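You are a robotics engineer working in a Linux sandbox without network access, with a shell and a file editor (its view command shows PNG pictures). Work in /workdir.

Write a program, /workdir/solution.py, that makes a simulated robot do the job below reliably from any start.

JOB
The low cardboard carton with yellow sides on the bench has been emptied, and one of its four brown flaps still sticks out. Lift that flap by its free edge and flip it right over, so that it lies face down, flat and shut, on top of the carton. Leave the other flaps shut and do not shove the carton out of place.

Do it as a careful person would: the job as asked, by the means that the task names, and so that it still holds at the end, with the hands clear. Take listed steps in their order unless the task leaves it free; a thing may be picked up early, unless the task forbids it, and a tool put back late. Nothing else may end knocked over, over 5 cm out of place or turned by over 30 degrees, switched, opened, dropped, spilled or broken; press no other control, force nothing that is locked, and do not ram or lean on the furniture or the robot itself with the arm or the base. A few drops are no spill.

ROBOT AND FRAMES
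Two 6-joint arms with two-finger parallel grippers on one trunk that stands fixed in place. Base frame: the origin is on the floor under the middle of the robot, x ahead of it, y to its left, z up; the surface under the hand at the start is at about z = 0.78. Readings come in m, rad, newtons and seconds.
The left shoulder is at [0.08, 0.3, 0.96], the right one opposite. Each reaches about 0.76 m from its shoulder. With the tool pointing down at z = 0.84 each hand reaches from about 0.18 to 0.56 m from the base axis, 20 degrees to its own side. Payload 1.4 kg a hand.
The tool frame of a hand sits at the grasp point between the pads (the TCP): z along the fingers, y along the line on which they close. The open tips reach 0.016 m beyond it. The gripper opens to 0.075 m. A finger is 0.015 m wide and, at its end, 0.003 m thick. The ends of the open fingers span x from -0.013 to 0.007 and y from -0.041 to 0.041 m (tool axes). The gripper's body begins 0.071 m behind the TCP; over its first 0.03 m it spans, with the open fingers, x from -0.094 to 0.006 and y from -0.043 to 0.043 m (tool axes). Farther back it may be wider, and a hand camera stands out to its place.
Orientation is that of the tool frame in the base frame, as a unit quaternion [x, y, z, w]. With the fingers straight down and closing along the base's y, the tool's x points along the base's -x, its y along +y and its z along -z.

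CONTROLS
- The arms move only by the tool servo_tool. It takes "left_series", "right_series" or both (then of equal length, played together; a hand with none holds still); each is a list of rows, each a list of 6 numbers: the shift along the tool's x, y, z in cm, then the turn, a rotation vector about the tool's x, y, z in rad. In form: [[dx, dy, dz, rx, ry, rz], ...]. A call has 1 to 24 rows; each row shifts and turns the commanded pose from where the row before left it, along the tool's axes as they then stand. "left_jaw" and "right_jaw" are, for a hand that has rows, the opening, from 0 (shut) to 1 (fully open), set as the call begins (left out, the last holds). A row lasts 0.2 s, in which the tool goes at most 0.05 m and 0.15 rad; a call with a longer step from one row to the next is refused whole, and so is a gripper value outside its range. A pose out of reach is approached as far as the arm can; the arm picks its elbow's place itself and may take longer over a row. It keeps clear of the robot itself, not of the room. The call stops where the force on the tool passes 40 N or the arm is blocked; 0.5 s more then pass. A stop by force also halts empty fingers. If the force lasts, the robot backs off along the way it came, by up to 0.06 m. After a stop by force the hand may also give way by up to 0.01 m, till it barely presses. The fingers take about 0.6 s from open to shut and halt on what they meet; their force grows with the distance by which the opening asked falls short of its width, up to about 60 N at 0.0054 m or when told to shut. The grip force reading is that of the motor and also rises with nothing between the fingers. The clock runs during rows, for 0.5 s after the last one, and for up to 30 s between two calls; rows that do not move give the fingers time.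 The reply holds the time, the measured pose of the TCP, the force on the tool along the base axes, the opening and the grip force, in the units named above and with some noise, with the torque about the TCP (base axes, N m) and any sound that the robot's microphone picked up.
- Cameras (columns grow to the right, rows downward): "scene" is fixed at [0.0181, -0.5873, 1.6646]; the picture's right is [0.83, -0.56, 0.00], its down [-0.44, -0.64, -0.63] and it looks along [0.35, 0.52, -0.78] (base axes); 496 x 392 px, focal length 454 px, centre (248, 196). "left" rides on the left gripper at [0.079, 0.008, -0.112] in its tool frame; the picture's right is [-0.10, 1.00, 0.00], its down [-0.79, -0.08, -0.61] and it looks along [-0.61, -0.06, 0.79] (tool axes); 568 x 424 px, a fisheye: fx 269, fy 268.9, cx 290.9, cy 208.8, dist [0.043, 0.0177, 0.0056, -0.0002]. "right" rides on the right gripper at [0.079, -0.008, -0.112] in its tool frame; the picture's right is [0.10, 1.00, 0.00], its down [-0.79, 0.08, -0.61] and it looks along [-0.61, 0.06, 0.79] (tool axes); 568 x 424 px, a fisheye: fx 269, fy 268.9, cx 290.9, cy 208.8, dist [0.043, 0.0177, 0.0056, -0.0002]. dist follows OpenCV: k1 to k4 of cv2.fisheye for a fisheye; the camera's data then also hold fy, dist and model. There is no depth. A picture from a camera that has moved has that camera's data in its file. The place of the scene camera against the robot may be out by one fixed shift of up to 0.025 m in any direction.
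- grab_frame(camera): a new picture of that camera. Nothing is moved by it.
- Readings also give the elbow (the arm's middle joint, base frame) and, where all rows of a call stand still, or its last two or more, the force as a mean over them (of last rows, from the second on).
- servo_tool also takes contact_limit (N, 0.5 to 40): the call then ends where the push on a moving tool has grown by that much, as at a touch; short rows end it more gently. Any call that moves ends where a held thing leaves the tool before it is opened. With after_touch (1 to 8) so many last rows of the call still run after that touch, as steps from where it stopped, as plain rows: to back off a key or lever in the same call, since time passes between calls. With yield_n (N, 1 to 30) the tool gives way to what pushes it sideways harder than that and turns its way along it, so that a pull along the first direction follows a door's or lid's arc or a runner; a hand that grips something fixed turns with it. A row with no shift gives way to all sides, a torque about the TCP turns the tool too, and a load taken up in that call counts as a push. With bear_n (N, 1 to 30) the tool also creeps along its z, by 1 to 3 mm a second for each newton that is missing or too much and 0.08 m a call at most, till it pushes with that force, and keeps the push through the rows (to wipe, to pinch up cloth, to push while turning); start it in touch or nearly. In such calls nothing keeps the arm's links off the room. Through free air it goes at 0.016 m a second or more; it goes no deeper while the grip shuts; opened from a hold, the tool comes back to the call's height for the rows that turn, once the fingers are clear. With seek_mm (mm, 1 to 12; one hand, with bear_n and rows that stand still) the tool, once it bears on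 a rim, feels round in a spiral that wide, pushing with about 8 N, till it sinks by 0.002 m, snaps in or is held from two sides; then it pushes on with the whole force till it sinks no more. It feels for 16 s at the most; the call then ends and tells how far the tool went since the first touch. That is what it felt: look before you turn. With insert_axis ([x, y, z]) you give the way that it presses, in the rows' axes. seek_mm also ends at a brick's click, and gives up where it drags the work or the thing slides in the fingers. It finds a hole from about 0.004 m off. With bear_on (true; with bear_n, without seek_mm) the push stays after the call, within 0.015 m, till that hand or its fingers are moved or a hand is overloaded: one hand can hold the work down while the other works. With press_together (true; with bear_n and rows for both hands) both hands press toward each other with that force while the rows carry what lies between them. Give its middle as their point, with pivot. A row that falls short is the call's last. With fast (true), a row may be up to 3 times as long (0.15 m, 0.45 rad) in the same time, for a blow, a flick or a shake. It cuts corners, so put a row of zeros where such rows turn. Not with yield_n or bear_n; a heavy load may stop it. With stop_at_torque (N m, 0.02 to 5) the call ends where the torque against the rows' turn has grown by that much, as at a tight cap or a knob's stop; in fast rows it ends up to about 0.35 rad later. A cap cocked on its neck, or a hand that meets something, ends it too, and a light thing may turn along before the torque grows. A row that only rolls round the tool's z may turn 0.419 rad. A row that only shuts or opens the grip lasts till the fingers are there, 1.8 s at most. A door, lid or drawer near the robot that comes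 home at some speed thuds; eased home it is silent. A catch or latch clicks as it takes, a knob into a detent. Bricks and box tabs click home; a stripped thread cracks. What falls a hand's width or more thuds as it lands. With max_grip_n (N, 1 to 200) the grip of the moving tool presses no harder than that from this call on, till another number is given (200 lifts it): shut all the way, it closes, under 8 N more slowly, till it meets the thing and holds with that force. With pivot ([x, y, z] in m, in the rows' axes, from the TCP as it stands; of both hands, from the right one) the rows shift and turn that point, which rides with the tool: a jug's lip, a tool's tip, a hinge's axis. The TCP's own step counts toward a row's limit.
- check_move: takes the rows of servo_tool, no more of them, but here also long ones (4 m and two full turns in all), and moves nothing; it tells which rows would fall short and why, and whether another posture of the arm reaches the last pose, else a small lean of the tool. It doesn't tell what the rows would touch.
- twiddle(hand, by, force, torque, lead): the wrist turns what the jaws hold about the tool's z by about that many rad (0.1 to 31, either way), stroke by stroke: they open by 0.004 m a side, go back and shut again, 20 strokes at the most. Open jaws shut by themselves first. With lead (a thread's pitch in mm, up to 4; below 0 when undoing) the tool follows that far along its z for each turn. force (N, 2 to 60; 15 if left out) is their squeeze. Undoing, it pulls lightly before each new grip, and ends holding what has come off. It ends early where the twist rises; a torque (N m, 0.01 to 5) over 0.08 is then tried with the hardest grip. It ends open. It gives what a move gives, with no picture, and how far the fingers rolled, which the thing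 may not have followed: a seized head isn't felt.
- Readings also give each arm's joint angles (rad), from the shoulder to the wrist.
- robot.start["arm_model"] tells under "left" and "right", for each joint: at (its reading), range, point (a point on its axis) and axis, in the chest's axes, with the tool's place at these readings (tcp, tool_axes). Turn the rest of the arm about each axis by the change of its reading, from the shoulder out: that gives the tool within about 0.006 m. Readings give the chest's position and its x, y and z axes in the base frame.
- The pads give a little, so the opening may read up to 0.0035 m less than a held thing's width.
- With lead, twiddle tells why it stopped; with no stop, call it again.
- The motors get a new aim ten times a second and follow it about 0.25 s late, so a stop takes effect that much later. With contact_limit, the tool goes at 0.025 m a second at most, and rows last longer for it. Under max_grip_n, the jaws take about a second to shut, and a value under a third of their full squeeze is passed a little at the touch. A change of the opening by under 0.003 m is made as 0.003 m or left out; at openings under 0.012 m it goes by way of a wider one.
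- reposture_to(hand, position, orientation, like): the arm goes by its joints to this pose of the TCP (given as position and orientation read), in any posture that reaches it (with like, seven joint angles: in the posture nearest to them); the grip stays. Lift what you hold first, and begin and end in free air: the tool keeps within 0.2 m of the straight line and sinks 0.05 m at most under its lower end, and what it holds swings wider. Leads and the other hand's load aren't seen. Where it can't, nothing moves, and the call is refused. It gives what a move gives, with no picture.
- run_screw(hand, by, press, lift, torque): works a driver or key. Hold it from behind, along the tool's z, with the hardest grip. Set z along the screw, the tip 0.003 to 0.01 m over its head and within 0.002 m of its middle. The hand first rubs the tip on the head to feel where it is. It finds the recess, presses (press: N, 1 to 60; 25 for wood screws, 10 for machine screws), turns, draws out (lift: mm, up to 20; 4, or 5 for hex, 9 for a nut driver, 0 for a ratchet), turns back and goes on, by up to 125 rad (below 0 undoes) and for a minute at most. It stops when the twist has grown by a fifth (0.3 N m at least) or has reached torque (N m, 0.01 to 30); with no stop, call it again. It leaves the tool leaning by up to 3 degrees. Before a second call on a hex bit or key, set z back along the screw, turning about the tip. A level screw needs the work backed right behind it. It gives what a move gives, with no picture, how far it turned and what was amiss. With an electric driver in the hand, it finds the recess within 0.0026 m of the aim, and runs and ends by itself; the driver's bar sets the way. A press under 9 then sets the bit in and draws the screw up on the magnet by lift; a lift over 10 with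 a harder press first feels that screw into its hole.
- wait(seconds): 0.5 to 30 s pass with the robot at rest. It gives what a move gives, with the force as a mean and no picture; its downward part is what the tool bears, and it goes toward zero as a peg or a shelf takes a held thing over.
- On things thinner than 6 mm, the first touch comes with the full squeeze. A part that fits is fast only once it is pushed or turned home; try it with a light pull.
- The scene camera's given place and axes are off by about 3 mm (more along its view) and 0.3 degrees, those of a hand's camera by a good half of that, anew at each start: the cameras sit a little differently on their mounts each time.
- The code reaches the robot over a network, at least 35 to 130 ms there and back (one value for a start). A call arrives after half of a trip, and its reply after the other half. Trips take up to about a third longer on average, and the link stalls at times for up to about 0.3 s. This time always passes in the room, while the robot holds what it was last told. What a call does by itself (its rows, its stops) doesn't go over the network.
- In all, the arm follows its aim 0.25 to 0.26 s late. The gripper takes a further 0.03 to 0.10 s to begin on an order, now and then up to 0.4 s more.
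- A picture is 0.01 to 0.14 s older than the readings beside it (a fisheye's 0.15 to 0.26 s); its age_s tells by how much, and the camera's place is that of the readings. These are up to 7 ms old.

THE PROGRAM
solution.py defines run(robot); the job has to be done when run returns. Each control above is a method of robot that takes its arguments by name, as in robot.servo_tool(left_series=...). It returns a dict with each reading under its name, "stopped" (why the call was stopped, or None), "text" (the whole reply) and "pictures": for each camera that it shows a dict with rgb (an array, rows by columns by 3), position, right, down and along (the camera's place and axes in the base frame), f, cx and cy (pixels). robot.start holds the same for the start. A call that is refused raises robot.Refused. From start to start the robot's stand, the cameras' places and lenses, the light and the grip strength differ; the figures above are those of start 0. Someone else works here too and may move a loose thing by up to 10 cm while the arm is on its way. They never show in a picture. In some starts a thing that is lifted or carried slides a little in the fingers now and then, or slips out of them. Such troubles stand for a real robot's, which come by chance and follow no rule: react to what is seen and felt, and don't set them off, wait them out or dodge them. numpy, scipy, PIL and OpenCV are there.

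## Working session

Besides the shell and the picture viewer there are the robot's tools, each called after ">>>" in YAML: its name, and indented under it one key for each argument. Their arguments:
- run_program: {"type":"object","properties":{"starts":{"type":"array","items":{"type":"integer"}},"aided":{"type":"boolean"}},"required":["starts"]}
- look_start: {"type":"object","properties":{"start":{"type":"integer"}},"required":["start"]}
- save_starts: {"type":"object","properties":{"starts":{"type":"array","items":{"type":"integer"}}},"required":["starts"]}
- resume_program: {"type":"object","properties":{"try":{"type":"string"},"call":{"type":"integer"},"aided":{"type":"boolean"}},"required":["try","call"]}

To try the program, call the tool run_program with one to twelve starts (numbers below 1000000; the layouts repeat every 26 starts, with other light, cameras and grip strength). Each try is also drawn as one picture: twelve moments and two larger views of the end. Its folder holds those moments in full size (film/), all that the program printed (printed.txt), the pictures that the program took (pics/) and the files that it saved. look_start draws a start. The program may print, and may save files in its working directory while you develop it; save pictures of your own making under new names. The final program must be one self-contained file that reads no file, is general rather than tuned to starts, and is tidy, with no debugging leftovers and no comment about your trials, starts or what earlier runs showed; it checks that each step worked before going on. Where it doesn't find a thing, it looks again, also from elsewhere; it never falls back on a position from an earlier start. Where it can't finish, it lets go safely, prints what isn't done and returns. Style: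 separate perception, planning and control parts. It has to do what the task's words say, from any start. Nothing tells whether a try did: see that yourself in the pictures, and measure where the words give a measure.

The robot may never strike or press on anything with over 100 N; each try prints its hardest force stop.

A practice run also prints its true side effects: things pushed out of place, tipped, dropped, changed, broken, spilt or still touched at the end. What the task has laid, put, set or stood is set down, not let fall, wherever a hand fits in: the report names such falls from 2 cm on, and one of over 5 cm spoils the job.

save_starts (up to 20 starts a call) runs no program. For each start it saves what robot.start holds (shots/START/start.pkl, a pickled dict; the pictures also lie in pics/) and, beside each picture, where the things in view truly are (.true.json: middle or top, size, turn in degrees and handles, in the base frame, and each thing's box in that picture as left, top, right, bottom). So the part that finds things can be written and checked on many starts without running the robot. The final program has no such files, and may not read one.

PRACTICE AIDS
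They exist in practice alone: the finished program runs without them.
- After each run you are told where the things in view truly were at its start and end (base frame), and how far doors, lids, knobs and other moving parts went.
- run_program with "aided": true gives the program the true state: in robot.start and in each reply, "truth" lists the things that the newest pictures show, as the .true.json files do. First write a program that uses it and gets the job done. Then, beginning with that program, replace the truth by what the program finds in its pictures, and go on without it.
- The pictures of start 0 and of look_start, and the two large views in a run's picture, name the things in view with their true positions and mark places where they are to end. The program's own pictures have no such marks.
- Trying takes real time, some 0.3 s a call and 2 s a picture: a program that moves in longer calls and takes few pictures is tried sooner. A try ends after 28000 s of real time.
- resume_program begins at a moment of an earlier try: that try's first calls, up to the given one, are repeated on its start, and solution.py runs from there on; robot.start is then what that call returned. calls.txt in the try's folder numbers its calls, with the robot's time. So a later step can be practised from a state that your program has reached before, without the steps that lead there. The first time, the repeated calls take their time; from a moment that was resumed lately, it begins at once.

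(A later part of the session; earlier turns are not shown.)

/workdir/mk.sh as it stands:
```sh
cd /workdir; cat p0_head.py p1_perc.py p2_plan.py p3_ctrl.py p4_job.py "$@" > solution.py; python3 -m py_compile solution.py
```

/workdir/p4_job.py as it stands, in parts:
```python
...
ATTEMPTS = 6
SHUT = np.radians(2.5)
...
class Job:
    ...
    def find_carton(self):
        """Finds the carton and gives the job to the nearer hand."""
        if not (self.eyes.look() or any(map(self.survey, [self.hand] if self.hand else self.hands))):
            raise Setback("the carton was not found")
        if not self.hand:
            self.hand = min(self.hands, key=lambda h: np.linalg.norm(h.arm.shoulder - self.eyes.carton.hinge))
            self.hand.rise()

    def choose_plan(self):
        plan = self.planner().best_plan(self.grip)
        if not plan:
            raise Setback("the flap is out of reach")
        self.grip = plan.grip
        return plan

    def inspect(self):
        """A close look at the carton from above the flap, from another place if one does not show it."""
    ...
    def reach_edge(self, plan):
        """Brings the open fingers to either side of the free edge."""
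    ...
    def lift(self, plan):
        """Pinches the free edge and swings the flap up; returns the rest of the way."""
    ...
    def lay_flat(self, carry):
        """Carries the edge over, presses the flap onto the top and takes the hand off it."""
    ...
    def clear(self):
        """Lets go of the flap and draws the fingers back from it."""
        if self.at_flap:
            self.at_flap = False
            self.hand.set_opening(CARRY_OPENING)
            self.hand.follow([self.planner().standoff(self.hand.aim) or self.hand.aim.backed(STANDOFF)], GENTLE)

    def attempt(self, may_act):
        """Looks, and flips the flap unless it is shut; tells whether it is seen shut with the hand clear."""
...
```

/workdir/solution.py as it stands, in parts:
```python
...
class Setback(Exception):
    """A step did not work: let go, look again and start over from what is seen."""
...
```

>>> run_program:
  starts: [5,7,6,11,13]
  aided: true

```text
start 5: the program ran to its end; ended at 54 s after 35 calls; force stops 0; side effects: none; picture: runs/014_start5/film.png
truly, at the start (base frame, m): right carton flap middle [0.473, -0.14, 0.935], turned to 150.3 degrees (shut 0.0, open 150.0); lipo battery middle [0.386, 0.269, 0.804], turned 78.0 degrees; battery lead middle [0.394, 0.329, 0.793]; tape measure middle [0.361, -0.31, 0.795], turned -170.0 degrees; battery plug middle [0.399, 0.351, 0.786], turned 21.0 degrees; balance socket middle [0.347, 0.314, 0.784], turned 150.0 degrees; battery strap middle [0.288, -0.254, 0.781], its own corners [[0.331, -0.273, 0.781], [0.256, -0.221, 0.781], [0.246, -0.233, 0.779], [0.321, -0.285, 0.781]], 100% lying open; cutting mat middle [0.481, 0.328, 0.781], turned 180.0 degrees; balance lead middle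 [0.354, 0.389, 0.784]; silver hex driver middle [0.412, -0.215, 0.79], turned -14.0 degrees; rubber bung middle [0.429, -0.268, 0.784], turned -180.0 degrees; balance plug middle [0.307, 0.412, 0.785], turned 166.0 degrees; short ruler middle [0.453, -0.316, 0.781], turned -166.0 degrees; receiver lead middle [0.314, -0.148, 0.782]; tape roll middle [0.405, 0.471, 0.788], turned -180.0 degrees; three-way socket wrench middle [0.389, -0.134, 0.788], turned 112.0 degrees
truly, at the end (base frame, m): right carton flap middle [0.591, -0.139, 0.909], turned to -0.0 degrees (shut 0.0, open 150.0); lipo battery middle [0.386, 0.269, 0.804], turned 78.0 degrees; battery lead middle [0.394, 0.329, 0.793]; battery plug middle [0.399, 0.351, 0.786], turned 21.0 degrees; balance socket middle [0.347, 0.314, 0.784], turned 150.0 degrees; cutting mat middle [0.481, 0.328, 0.781], turned 180.0 degrees; balance lead middle [0.354, 0.389, 0.784]; balance plug middle [0.307, 0.412, 0.785], turned 166.0 degrees; tape roll middle [0.405, 0.471, 0.788], turned -180.0 degrees; flux tub lid middle [0.34, 0.488, 0.802], turned 180.0 degrees; flux tub middle [0.34, 0.488, 0.792], turned -180.0 degrees; antistatic bag middle [0.381, 0.09, 0.786], turned 180.0 degrees; abrasive paper middle [0.494, 0.11, 0.782], its own corners [[0.505, 0.052, 0.782], [0.529, 0.156, 0.782], [0.483, 0.167, 0.782], [0.459, 0.063, 0.782]], 100% lying open; antistatic bag middle [0.41, 0.047, 0.788], turned 180.0 degrees; screw bag middle [0.508, 0.54, 0.796], turned -180.0 degrees; small zip bag middle [0.651, 0.405, 0.782], its own corners [[0.635, 0.343, 0.782], [0.71, 0.429, 0.782], [0.666, 0.467, 0.782], [0.591, 0.381, 0.782]], 100% lying open
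truly, parts that move: right carton flap turns from 0 (shut) to 150 (open) degrees: 150.3 at the start, -0 to 150.3 on the way, -0 at the end; rear carton flap turns from 0 (shut) to 150 (open) degrees: -0 at the start, -0 to -0 on the way, -0 at the end; front carton flap turns from 0 (shut) to 150 (open) degrees: -0 at the start, -0 to -0 on the way, -0 at the end; left carton flap turns from 0 (shut) to 150 (open) degrees: -0 at the start, -0 to -0 on the way, -0 at the end
L [5.  4.7 4. ] [  0.2 148.6] 150.3 [230.] [262.] [-0.1  0.2 -0. ] 0.3s
plan Grip(roll=-1, offset=0) 14 107 0.9s
    150@[0 0 0] 150@[0 0 0] 150@[0 0 0]
L [-18.1  -0.2   0.1] [  0.1 148.2] 150.3 [244. 210.] [262. 228.] [-7.4  4.2  5.4] 1.7s
plan Grip(roll=-1, offset=0) 15 104 0.6s
    150@[0 0 0]
L [-17.2   2.3   3.5] [  0.2 148.8] 150.3 [252. 211.] [262. 227.] [-9.5  3.1  4.4] 1.6s
    150@[0 0 0]
L [-16.1   0.4   3.3] [  0.2 148.9] 150.3 [244. 199.] [262. 220.] [-9.   3.5  4.7] 1.7s
    150@[0 0 0] 148@[0 0 0] 146@[0 0 0] 104@[-1  2  0] 104@[-1  2  0]
L [-13.6  -2.9   2.2] [ -0.5 104.3] 104.4 [238. 200.] [299. 238.] [-4.   4.   6.8] 1.9s
    44@[-1  2  0] -0@[-1  2  0] -0@[-1  2  0] -0@[-1  2  0] -0@[-1  2  0] -0@[-1  2  0] -0@[-1  2  0] -0@[-1  2  0]
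L [-17.    1.9   0. ] [-0.5 -0.2] -0.0 [210. 184.] [212. 187.] [-7.9  3.9  5.3] 1.8s
Done: the flap lies shut (seen at -0.2 degrees).

start 7: the program ran to its end; ended at 56 s after 36 calls; force stops 0; side effects: none; picture: runs/014_start7/film.png
truly, at the start (base frame, m): right carton flap middle [0.523, -0.14, 0.935], turned to 150.3 degrees (shut 0.0, open 150.0); lipo battery middle [0.436, 0.269, 0.804], turned 78.0 degrees; balance socket middle [0.397, 0.314, 0.784], turned 150.0 degrees; battery lead middle [0.444, 0.329, 0.793]; battery strap middle [0.338, -0.254, 0.781], its own corners [[0.381, -0.273, 0.781], [0.306, -0.221, 0.781], [0.296, -0.233, 0.779], [0.371, -0.285, 0.781]], 100% lying open; battery plug middle [0.449, 0.351, 0.786], turned 21.0 degrees; balance lead middle [0.404, 0.389, 0.784]; tape measure middle [0.411, -0.31, 0.795], turned -170.0 degrees; balance plug middle [0.357, 0.412, 0.785], turned 166.0 degrees; cutting mat middle [0.531, 0.328, 0.781], turned 180.0 degrees; silver hex driver middle [0.462, -0.215, 0.79], turned -14.0 degrees; receiver lead middle [0.364, -0.148, 0.782]; rubber bung middle [0.479, -0.268, 0.784], turned -180.0 degrees; flux tub lid middle [0.39, 0.488, 0.802], turned 180.0 degrees; tape roll middle [0.455, 0.471, 0.788], turned -180.0 degrees; flux tub middle [0.39, 0.488, 0.792], turned -180.0 degrees
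truly, at the end (base frame, m): right carton flap middle [0.639, -0.139, 0.909], turned to -0.0 degrees (shut 0.0, open 150.0); lipo battery middle [0.436, 0.269, 0.804], turned 78.0 degrees; balance socket middle [0.397, 0.314, 0.784], turned 150.0 degrees; battery lead middle [0.444, 0.329, 0.793]; battery plug middle [0.449, 0.351, 0.786], turned 21.0 degrees; balance lead middle [0.404, 0.389, 0.784]; balance plug middle [0.357, 0.412, 0.785], turned 166.0 degrees; cutting mat middle [0.531, 0.328, 0.781], turned 180.0 degrees; flux tub lid middle [0.39, 0.488, 0.802], turned 180.0 degrees; tape roll middle [0.455, 0.471, 0.788], turned -180.0 degrees; flux tub middle [0.39, 0.488, 0.792], turned -180.0 degrees; antistatic bag middle [0.431, 0.09, 0.786], turned 180.0 degrees; abrasive paper middle [0.544, 0.11, 0.782], its own corners [[0.555, 0.052, 0.782], [0.579, 0.156, 0.782], [0.533, 0.167, 0.782], [0.509, 0.063, 0.782]], 100% lying open; antistatic bag middle [0.46, 0.047, 0.788], turned 180.0 degrees; screw bag middle [0.558, 0.54, 0.796], turned -180.0 degrees; rear carton flap middle [0.706, -0.206, 0.904], turned to -0.0 degrees (shut 0.0, open 150.0)
truly, parts that move: right carton flap turns from 0 (shut) to 150 (open) degrees: 150.3 at the start, -0 to 150.3 on the way, -0 at the end; rear carton flap turns from 0 (shut) to 150 (open) degrees: -0 at the start, -0 to -0 on the way, -0 at the end; front carton flap turns from 0 (shut) to 150 (open) degrees: -0 at the start, -0 to -0 on the way, -0 at the end; left carton flap turns from 0 (shut) to 150 (open) degrees: -0 at the start, -0 to -0 on the way, -0 at the end
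L [-5.3  8.3  6. ] [  0.1 148.5] 150.3 [267.] [283.] [-0.1  0.2 -0. ] 0.3s
plan Grip(roll=-1, offset=0) 12 113 0.9s
    150@[0 0 0] 150@[0 0 0] 150@[0 0 0]
L [-13.1   3.3   5.9] [  0.  148.5] 150.3 [271. 189.] [283. 203.] [-1.4  3.4  0.2] 1.7s
plan Grip(roll=-1, offset=0) 13 110 0.9s
    150@[0 0 0]
L [-14.5   4.6   8.4] [  0.1 148.9] 150.3 [270. 205.] [283. 224.] [-1.9  2.9  0.6] 1.7s
    150@[0 0 0]
L [-14.    2.3   8. ] [  0.1 148.8] 150.3 [266. 191.] [283. 220.] [-1.6  3.1  0.8] 1.8s
    150@[0 0 0] 149@[0 0 0] 147@[0 0 0] 111@[-3  2  0] 111@[-3  2  0]
L [-8.3 -0.1  7.4] [ -0.6 110.7] 110.6 [275. 217.] [314. 236.] [-1.2  3.3 -0.2] 1.8s
    44@[-3  2  0] 2@[-3  2  0] -0@[-3  2  0] -0@[-3  2  0] -0@[-3  2  0] -0@[-3  2  0] -0@[-3  2  0] -0@[-3  2  0] -0@[-3  2  0]
L [-13.6   4.1   5.3] [-0.6 -0.2] -0.0 [226. 183.] [229. 185.] [-1.5  3.5  0.3] 1.8s
Done: the flap lies shut (seen at -0.2 degrees).

start 6: the program ran to its end; ended at 54 s after 34 calls; force stops 0; side effects: none; picture: runs/014_start6/film.png
truly, at the start (base frame, m): right carton flap middle [0.423, -0.14, 0.935], turned to 150.3 degrees (shut 0.0, open 150.0); receiver aerial middle [0.329, -0.537, 0.906], turned -180.0 degrees; case lid middle [0.363, -0.547, 0.894], turned to -0.0 degrees (shut 0.0, open 105.0); dipole aerial middle [0.336, -0.621, 0.908], turned 180.0 degrees; lipo battery middle [0.336, 0.269, 0.804], turned 78.0 degrees; battery lead middle [0.344, 0.329, 0.793]; balance socket middle [0.297, 0.314, 0.784], turned 150.0 degrees; battery plug middle [0.349, 0.351, 0.786], turned 21.0 degrees; balance lead middle [0.304, 0.389, 0.784]; grey carrying case middle [0.372, -0.55, 0.824], turned 164.0 degrees; balance plug middle [0.257, 0.412, 0.785], turned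 166.0 degrees; cutting mat middle [0.431, 0.328, 0.781], turned 180.0 degrees; tape measure middle [0.311, -0.31, 0.795], turned -170.0 degrees; flux tub lid middle [0.29, 0.488, 0.802], turned 180.0 degrees; tape roll middle [0.355, 0.471, 0.788], turned -180.0 degrees; flux tub middle [0.29, 0.488, 0.792], turned -180.0 degrees
truly, at the end (base frame, m): right carton flap middle [0.54, -0.139, 0.909], turned to -0.0 degrees (shut 0.0, open 150.0); lipo battery middle [0.336, 0.269, 0.804], turned 78.0 degrees; battery lead middle [0.344, 0.329, 0.793]; balance socket middle [0.297, 0.314, 0.784], turned 150.0 degrees; battery plug middle [0.349, 0.351, 0.786], turned 21.0 degrees; balance lead middle [0.304, 0.389, 0.784]; balance plug middle [0.257, 0.412, 0.785], turned 166.0 degrees; cutting mat middle [0.431, 0.328, 0.781], turned 180.0 degrees; flux tub lid middle [0.29, 0.488, 0.802], turned 180.0 degrees; tape roll middle [0.355, 0.471, 0.788], turned -180.0 degrees; flux tub middle [0.29, 0.488, 0.792], turned -180.0 degrees; front carton flap middle [0.608, -0.073, 0.904], turned to -0.0 degrees (shut 0.0, open 150.0); rear carton flap middle [0.608, -0.207, 0.904], turned to -0.0 degrees (shut 0.0, open 150.0); antistatic bag middle [0.331, 0.09, 0.786], turned 180.0 degrees; three-way socket wrench middle [0.339, -0.134, 0.788], turned 112.0 degrees; servo lead middle [0.373, -0.147, 0.782]
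truly, parts that move: right carton flap turns from 0 (shut) to 150 (open) degrees: 150.3 at the start, -0 to 150.3 on the way, -0 at the end; case lid turns from 0 (shut) to 105 (open) degrees: -0 at the start, -0 to -0 on the way, -0 at the end; front carton flap turns from 0 (shut) to 150 (open) degrees: -0 at the start, -0 to -0 on the way, -0 at the end; rear carton flap turns from 0 (shut) to 150 (open) degrees: -0 at the start, -0 to -0 on the way, -0 at the end; left carton flap turns from 0 (shut) to 150 (open) degrees: -0 at the start, -0 to -0 on the way, -0 at the end
L [-7.1  4.1  2.8] [  0.4 147. ] 150.3 [188.] [191.] [-0. -0. -0.] 0.2s
plan Grip(roll=-1, offset=0) 16 101 0.6s
    150@[0 0 0] 150@[0 0 0]
L [ 5.2  7.2 -1.4] [  0.3 148.3] 150.3 [188. 185.] [191. 198.] [ 0.8 -0.1  1. ] 1.6s
plan Grip(roll=-1, offset=0) 15 104 0.6s
    150@[0 0 0]
L [ 5.2  7.  -0.3] [  0.2 148.8] 150.3 [188. 201.] [191. 222.] [ 0.8 -0.   1.1] 1.5s
    150@[0 0 0]
L [6.6 5.7 0.1] [  0.2 148.9] 150.3 [187. 190.] [191. 217.] [ 0.8 -0.3  1.3] 1.7s
    150@[0 0 0] 148@[0 0 0] 146@[0 0 0] 104@[-2  1  0] 104@[-2  1  0]
L [ 6.8  2.4 -2.4] [  0.  102.8] 103.7 [201. 210.] [225. 235.] [ 0.7 -0.7  0.7] 1.6s
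    40@[-2  1  0] -0@[-2  1  0] -0@[-2  1  0] -0@[-2  1  0] -0@[-2  1  0] -0@[-2  1  0] -0@[-2  1  0] -0@[-2  1  0]
L [ 5.4  5.1 -3.2] [-0.2 -0.6] -0.0 [130. 178.] [135. 180.] [ 0.6 -0.   0.8] 1.5s
Done: the flap lies shut (seen at -0.6 degrees).

start 11: the program ran to its end; ended at 57 s after 36 calls; force stops 0; side effects: none; picture: runs/014_start11/film.png
truly, at the start (base frame, m): right carton flap middle [0.473, -0.14, 0.935], turned to 150.3 degrees (shut 0.0, open 150.0); lipo battery middle [0.386, 0.269, 0.804], turned 78.0 degrees; battery lead middle [0.394, 0.329, 0.793]; tape measure middle [0.361, -0.31, 0.795], turned -170.0 degrees; battery plug middle [0.399, 0.351, 0.786], turned 21.0 degrees; balance socket middle [0.347, 0.314, 0.784], turned 150.0 degrees; battery strap middle [0.288, -0.254, 0.781], its own corners [[0.331, -0.273, 0.781], [0.256, -0.221, 0.781], [0.246, -0.233, 0.779], [0.321, -0.285, 0.781]], 100% lying open; cutting mat middle [0.481, 0.328, 0.781], turned 180.0 degrees; balance lead middle [0.354, 0.389, 0.784]; silver hex driver middle [0.412, -0.215, 0.79], turned -14.0 degrees; rubber bung middle [0.429, -0.268, 0.784], turned -180.0 degrees; balance plug middle [0.307, 0.412, 0.785], turned 166.0 degrees; short ruler middle [0.453, -0.316, 0.781], turned -166.0 degrees; receiver lead middle [0.314, -0.148, 0.782]; tape roll middle [0.405, 0.471, 0.788], turned -180.0 degrees; three-way socket wrench middle [0.389, -0.134, 0.788], turned 112.0 degrees
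truly, at the end (base frame, m): right carton flap middle [0.591, -0.139, 0.909], turned to -0.0 degrees (shut 0.0, open 150.0); lipo battery middle [0.386, 0.269, 0.804], turned 78.0 degrees; battery lead middle [0.394, 0.329, 0.793]; battery plug middle [0.399, 0.351, 0.786], turned 21.0 degrees; balance socket middle [0.347, 0.314, 0.784], turned 150.0 degrees; cutting mat middle [0.481, 0.328, 0.781], turned 180.0 degrees; balance lead middle [0.354, 0.389, 0.784]; balance plug middle [0.307, 0.412, 0.785], turned 166.0 degrees; tape roll middle [0.405, 0.471, 0.788], turned -180.0 degrees; flux tub lid middle [0.34, 0.488, 0.802], turned 180.0 degrees; flux tub middle [0.34, 0.488, 0.792], turned -180.0 degrees; antistatic bag middle [0.381, 0.09, 0.786], turned 180.0 degrees; abrasive paper middle [0.494, 0.11, 0.782], its own corners [[0.505, 0.052, 0.782], [0.529, 0.156, 0.782], [0.483, 0.167, 0.782], [0.459, 0.063, 0.782]], 100% lying open; antistatic bag middle [0.41, 0.047, 0.788], turned 180.0 degrees; screw bag middle [0.508, 0.54, 0.796], turned -180.0 degrees; small zip bag middle [0.651, 0.405, 0.782], its own corners [[0.635, 0.343, 0.782], [0.71, 0.429, 0.782], [0.666, 0.467, 0.782], [0.591, 0.381, 0.782]], 100% lying open
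truly, parts that move: right carton flap turns from 0 (shut) to 150 (open) degrees: 150.3 at the start, -0 to 150.3 on the way, -0 at the end; front carton flap turns from 0 (shut) to 150 (open) degrees: -0 at the start, -0 to -0 on the way, -0 at the end; rear carton flap turns from 0 (shut) to 150 (open) degrees: -0 at the start, -0 to -0 on the way, -0 at the end; left carton flap turns from 0 (shut) to 150 (open) degrees: -0 at the start, -0 to -0 on the way, -0 at the end
L [ 6.1 -8.1  2.9] [  0.  150.1] 150.3 [214.] [260.] [ 0. -0.  0.] 0.3s
plan Grip(roll=-1, offset=0) 14 107 0.8s
    150@[0 0 0] 150@[0 0 0] 150@[0 0 0]
L [-3.6  0.7 -1.1] [ -0.2 148.6] 150.3 [209. 209.] [261. 226.] [-2.3  1.4  1.9] 1.6s
plan Grip(roll=-1, offset=0) 14 107 0.7s
    150@[0 0 0]
L [-4.   1.5  2.3] [ -0.1 148.9] 150.3 [202. 200.] [261. 223.] [-3.   0.9  1.8] 1.7s
    150@[0 0 0]
L [-3.6  1.4  2. ] [  0.  148.9] 150.3 [195. 187.] [261. 219.] [-2.8  1.   2.2] 1.8s
    150@[0 0 0] 149@[0 0 0] 146@[0 0 0] 107@[-1  1  0] 107@[-1  1  0]
L [-0.8 -0.8  0.9] [ -0.  106.3] 107.0 [215. 213.] [307. 238.] [-1.2  1.   2.5] 1.8s
    40@[-1  1  0] 2@[-1  1  0] -0@[-1  1  0] -0@[-1  1  0] -0@[-1  1  0] -0@[-1  1  0] -0@[-1  1  0] -0@[-1  1  0] -0@[-1  1  0]
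L [-3.8  0.9 -1.9] [-0.5 -0. ] -0.0 [182. 183.] [228. 186.] [-2.5  1.5  1.9] 1.7s
Done: the flap lies shut (seen at -0.0 degrees).

start 13: the program ran to its end; ended at 58 s after 36 calls; force stops 0; side effects: none; picture: runs/014_start13/film.png
truly, at the start (base frame, m): right carton flap middle [0.523, -0.14, 0.935], turned to 150.3 degrees (shut 0.0, open 150.0); lipo battery middle [0.436, 0.269, 0.804], turned 78.0 degrees; balance socket middle [0.397, 0.314, 0.784], turned 150.0 degrees; battery lead middle [0.444, 0.329, 0.793]; battery strap middle [0.338, -0.254, 0.781], its own corners [[0.381, -0.273, 0.781], [0.306, -0.221, 0.781], [0.296, -0.233, 0.779], [0.371, -0.285, 0.781]], 100% lying open; battery plug middle [0.449, 0.351, 0.786], turned 21.0 degrees; tape measure middle [0.411, -0.31, 0.795], turned -170.0 degrees; balance lead middle [0.404, 0.389, 0.784]; balance plug middle [0.357, 0.412, 0.785], turned 166.0 degrees; silver hex driver middle [0.462, -0.215, 0.79], turned -14.0 degrees; cutting mat middle [0.531, 0.328, 0.781], turned 180.0 degrees; receiver lead middle [0.364, -0.148, 0.782]; rubber bung middle [0.479, -0.268, 0.784], turned -180.0 degrees; flux tub lid middle [0.39, 0.488, 0.802], turned 180.0 degrees; tape roll middle [0.455, 0.471, 0.788], turned -180.0 degrees; flux tub middle [0.39, 0.488, 0.792], turned -180.0 degrees
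truly, at the end (base frame, m): right carton flap middle [0.641, -0.14, 0.909], turned to -0.0 degrees (shut 0.0, open 150.0); lipo battery middle [0.436, 0.269, 0.804], turned 78.0 degrees; balance socket middle [0.397, 0.314, 0.784], turned 150.0 degrees; battery lead middle [0.444, 0.329, 0.793]; battery plug middle [0.449, 0.351, 0.786], turned 21.0 degrees; balance lead middle [0.404, 0.389, 0.784]; balance plug middle [0.357, 0.412, 0.785], turned 166.0 degrees; cutting mat middle [0.531, 0.328, 0.781], turned 180.0 degrees; flux tub lid middle [0.39, 0.488, 0.802], turned 180.0 degrees; tape roll middle [0.455, 0.471, 0.788], turned -180.0 degrees; flux tub middle [0.39, 0.488, 0.792], turned -180.0 degrees; antistatic bag middle [0.431, 0.09, 0.786], turned 180.0 degrees; abrasive paper middle [0.544, 0.11, 0.782], its own corners [[0.555, 0.052, 0.782], [0.579, 0.156, 0.782], [0.533, 0.167, 0.782], [0.509, 0.063, 0.782]], 100% lying open; antistatic bag middle [0.46, 0.047, 0.788], turned 180.0 degrees; screw bag middle [0.558, 0.54, 0.796], turned -180.0 degrees; rear carton flap middle [0.71, -0.207, 0.904], turned to -0.0 degrees (shut 0.0, open 150.0)
truly, parts that move: right carton flap turns from 0 (shut) to 150 (open) degrees: 150.3 at the start, -0 to 150.3 on the way, -0 at the end; rear carton flap turns from 0 (shut) to 150 (open) degrees: -0 at the start, -0 to -0 on the way, -0 at the end; front carton flap turns from 0 (shut) to 150 (open) degrees: -0 at the start, -0 to -0 on the way, -0 at the end; left carton flap turns from 0 (shut) to 150 (open) degrees: -0 at the start, -0 to -0 on the way, -0 at the end
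L [ 2.9 -3.8  3.7] [ -0.3 148.4] 150.3 [142.] [153.] [-0.1 -0.  -0. ] 0.2s
plan Grip(roll=-1, offset=0) 12 113 1.0s
    150@[0 0 0] 150@[0 0 0] 150@[0 0 0]
L [ 5.5 -0.9  0.4] [ -0.3 148.2] 150.3 [142. 188.] [153. 205.] [ 1.4 -0.9 -2. ] 1.7s
plan Grip(roll=-1, offset=0) 12 113 1.0s
    150@[0 0 0]
L [ 5.1 -0.1  0.6] [ -0.2 148.8] 150.3 [142. 210.] [153. 223.] [ 1.8 -0.9 -1.6] 1.7s
    150@[0 0 0]
L [ 6.3 -2.3  0.9] [ -0.2 148.9] 150.3 [143. 196.] [153. 220.] [ 1.6 -0.9 -1.4] 1.6s
    150@[0 0 0] 150@[0 0 0] 147@[0 0 0] 114@[0 0 0] 114@[0 1 0]
L [ 7.  -5.1 -0.9] [ -0.3 112.6] 113.7 [168. 216.] [185. 235.] [ 0.1 -1.1 -2.2] 1.7s
    50@[0 1 0] 3@[0 1 0] -0@[0 1 0] -0@[0 1 0] -0@[0 1 0] -0@[0 1 0] -0@[0 1 0] -0@[0 1 0] -0@[0 1 0]
L [ 4.9 -2.6 -2.7] [-0.4 -0. ] -0.0 [ 89. 181.] [ 95. 183.] [ 1.  -0.6 -2. ] 1.7s
Done: the flap lies shut (seen at -0.0 degrees).
```

View /workdir/runs/014_start13/film.png

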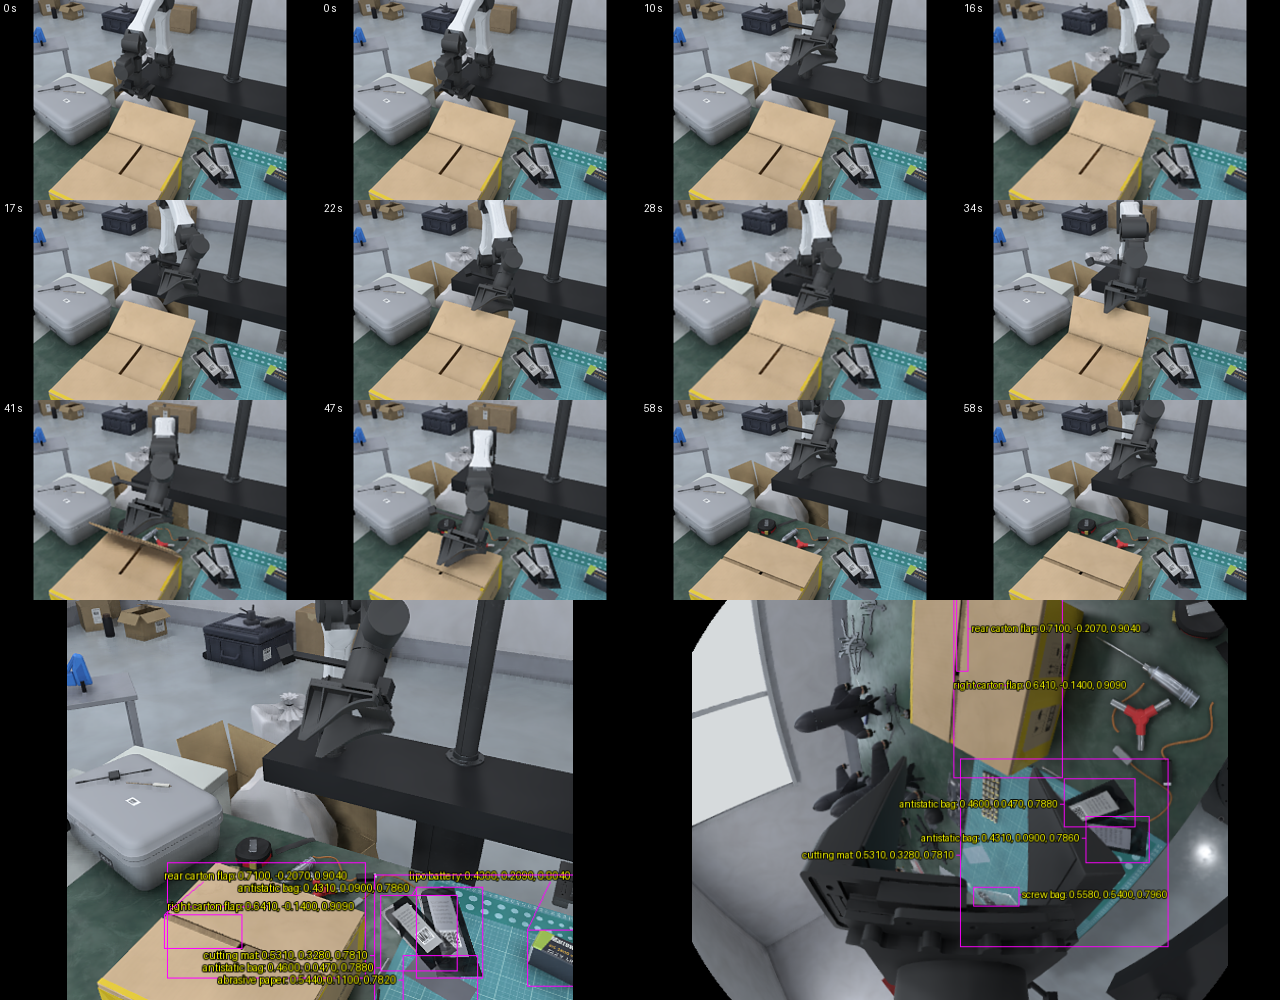

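```bash
cd /workdir && sh mk.sh && sed -n '/the job$/,$p' solution.py | sed -n '/^# -----.*the job/,$p'; python3 -m pyflakes solution.py 2>&1 | head; awk 'length > 120' solution.py | wc -l; wc -l solution.py
```

```text
# ------------------------------------------------------------------- the job

ATTEMPTS = 6
SHUT = np.radians(2.5)


def same_state(a, b):
    """Whether two sightings show the carton in one place with its flap at one angle."""
    return (np.linalg.norm(a.hinge - b.hinge) < 0.02 and abs(a.yaw - b.yaw) < np.radians(5)
            and abs(a.angle - b.angle) < np.radians(12))


class Job:
    def __init__(self, robot):
        self.eyes = Eyes(robot)
        self.hands = [Hand(robot, side) for side in ("right", "left")]
        self.hand = None
        self.grip = None
        self.at_flap = False   # the fingers are around the flap or on it

    def planner(self):
        return Planner(self.hand.arm, self.eyes.carton, self.hand.tilt)

    def survey(self, hand):
        """Searches the bench with the arm in other places, which also clears the scene camera's view."""
        hand.rise()
        parked, carton = hand.joint_angles, None
        for pose in survey_poses(hand.arm):
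            hand.travel(pose)
            carton = self.eyes.look(hand)
            if carton:
                break
        hand.swing_to(parked)
        return carton

    def find_carton(self):
        """Finds the carton and gives the job to the nearer hand."""
        if not (self.eyes.look() or any(map(self.survey, [self.hand] if self.hand else self.hands))):
            raise Setback("the carton was not found")
        if not self.hand:
            self.hand = min(self.hands, key=lambda h: np.linalg.norm(h.arm.shoulder - self.eyes.carton.hinge))
            self.hand.rise()

    def choose_plan(self):
        plan = self.planner().best_plan(self.grip)
        if not plan:
            raise Setback("the flap is out of reach")
        self.grip = plan.grip
        return plan

    def inspect(self):
        """A close look at the carton from above the flap, from another place if one does not show it."""
        self.hand.set_opening(FULL_OPENING)
        for pose in self.planner().vantages(self.grip):
            self.hand.travel(pose)
            if self.eyes.look(self.hand, close=True):
                return self.eyes.carton
        raise Setback("the hand's camera does not show the carton")

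    def confirm(self):
        """Checks from where the hand is that the carton and its flap are as expected."""
        expected = self.eyes.carton
        if not self.eyes.look(self.hand, close=True):
            raise Setback("the hand's camera lost the carton")
        if not same_state(expected, self.eyes.carton):
            raise Setback("the carton or its flap is not where it was expected")

    def refine(self, plan):
        """The plan laid out anew from a look from where the hand is, if it still works the same way."""
        self.confirm()
        refined = self.planner().plan(self.grip)
        return refined if refined and bool(refined.lift) == bool(plan.lift) else plan

    def reach_edge(self, plan):
        """Brings the open fingers to either side of the free edge."""
        self.hand.travel(plan.standoff)
        plan = self.refine(plan)
        if not plan.lift:
            self.hand.set_opening(CARRY_OPENING)
        self.at_flap = True
        self.hand.follow([plan.standoff, plan.first], GENTLE)
        return self.refine(plan) if plan.lift else plan

    def lift(self, plan):
        """Pinches the free edge and swings the flap up; returns the rest of the way."""
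        self.hand.arrive(plan.first, GENTLE, 0.005)
        self.hand.pinch()
        if not self.hand.holds_card:
            raise Setback("the fingers missed the flap's edge")
        self.hand.follow(plan.lift[1:], GENTLE)
        self.eyes.carton = replace(self.eyes.carton, angle=plan.release)
        if not self.hand.holds_card:
            raise Setback("the flap slipped out of the fingers")
        self.hand.set_opening(CARRY_OPENING)
        self.confirm()
        return self.planner().carry(self.grip, plan.release) or plan.carry

    def lay_flat(self, carry):
        """Carries the edge over, presses the flap onto the top and takes the hand off it."""
        self.hand.follow(carry, GENTLE)
        self.eyes.carton = replace(self.eyes.carton, angle=0.0)
        pressed = self.hand.press_down()
        self.hand.follow([carry[-1].shifted(0.015 * UP)], GENTLE)
        if not pressed:
            raise Setback("the finger did not meet the carton's top")
        self.clear()

    def clear(self):
        """Lets go of the flap and draws the fingers back from it."""
        if self.at_flap:
            self.at_flap = False
            self.hand.set_opening(CARRY_OPENING)
            self.hand.follow([self.planner().standoff(self.hand.aim) or self.hand.aim.backed(STANDOFF)], GENTLE)

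    def attempt(self, may_act):
        """Looks, and flips the flap unless it is shut; tells whether it is seen shut with the hand clear."""
        self.clear()
        if not self.grip:
            self.find_carton()
            self.choose_plan()
        try:
            carton = self.inspect()
        except Setback:
            self.grip = None
            raise
        if carton.angle < SHUT or not may_act:
            return carton.angle < SHUT
        plan = self.reach_edge(self.choose_plan())
        self.lay_flat(self.lift(plan) if plan.lift else plan.carry)
        return False


def run(robot):
    job = Job(robot)
    for remaining in range(ATTEMPTS, -1, -1):
        try:
            if job.attempt(may_act=remaining > 0):
                print(f"Done: the flap lies shut (seen at {np.degrees(job.eyes.carton.angle):.1f} degrees).")
                return
        except (Setback, robot.Refused) as why:
            print(f"Setback: {why}.")
    print("Not done: the flap was not seen lying flat and shut on the carton.")
python3.13: No module named pyflakes
0
798 solution.py
```

```bash
cd /workdir && python3 - <<'EOF'
def sub(f, a, b):
    s = open(f).read()
    assert s.count(a) == 1, (f, a, s.count(a))
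    open(f, 'w').write(s.replace(a, b))
s = open('p4_job.py').read()
s = s[:s.index("    def attempt(self, may_act):")] + '''    def flap_is_shut(self):
        """Takes the hand clear and looks closely, after a search if the carton is not yet or no longer in sight."""
        self.clear()
        if not self.grip:
            self.find_carton()
            self.choose_plan()
        return self.inspect().angle < SHUT

    def flip(self):
        """Shuts the flap from the angle at which it was last seen."""
        plan = self.reach_edge(self.choose_plan())
        self.lay_flat(self.lift(plan) if plan.lift else plan.carry)


def run(robot):
    job = Job(robot)
    for attempts_left in range(ATTEMPTS, -1, -1):
        try:
            if job.flap_is_shut():
                print("Done: the flap lies flat and shut on the carton, and the hand is clear.")
                return
            if attempts_left:
                job.flip()
        except (Setback, robot.Refused) as why:
            print(f"Setback: {why}.")
    print("Not done: the flap was not seen lying flat and shut on the carton.")
'''
open('p4_job.py', 'w').write(s)
sub('p4_job.py', '''        raise Setback("the hand's camera does not show the carton")''', '''        self.grip = None
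        raise Setback("the hand's camera does not show the carton")''')
sub('p4_job.py', '''class Job:
    def __init__''', '''class Job:
    """The steps of the job. Each checks its outcome and raises Setback if that is wrong."""

    def __init__''')
EOF
sh mk.sh && python3 - <<'EOF'
import ast, re
src = open('/workdir/solution.py').read(); tree = ast.parse(src)
names = [n.name for n in ast.walk(tree) if isinstance(n, (ast.FunctionDef, ast.ClassDef))]
names += [t.id for n in tree.body if isinstance(n, ast.Assign) for x in n.targets for t in ast.walk(x) if isinstance(t, ast.Name)]
print('unused:', [n for n in names if len(re.findall(r'\b' + n + r'\b', src)) < 2])
print('long lines:', sum(len(l) > 120 for l in src.splitlines()), '| truth/open/pickle:', re.findall(r'truth|open\(|pickle', src))
EOF
md5sum solution.py
```

```text
unused: ['run']
long lines: 0 | truth/open/pickle: []
9944b500e840be2b8cb2d6f34a1728bf  solution.py
```

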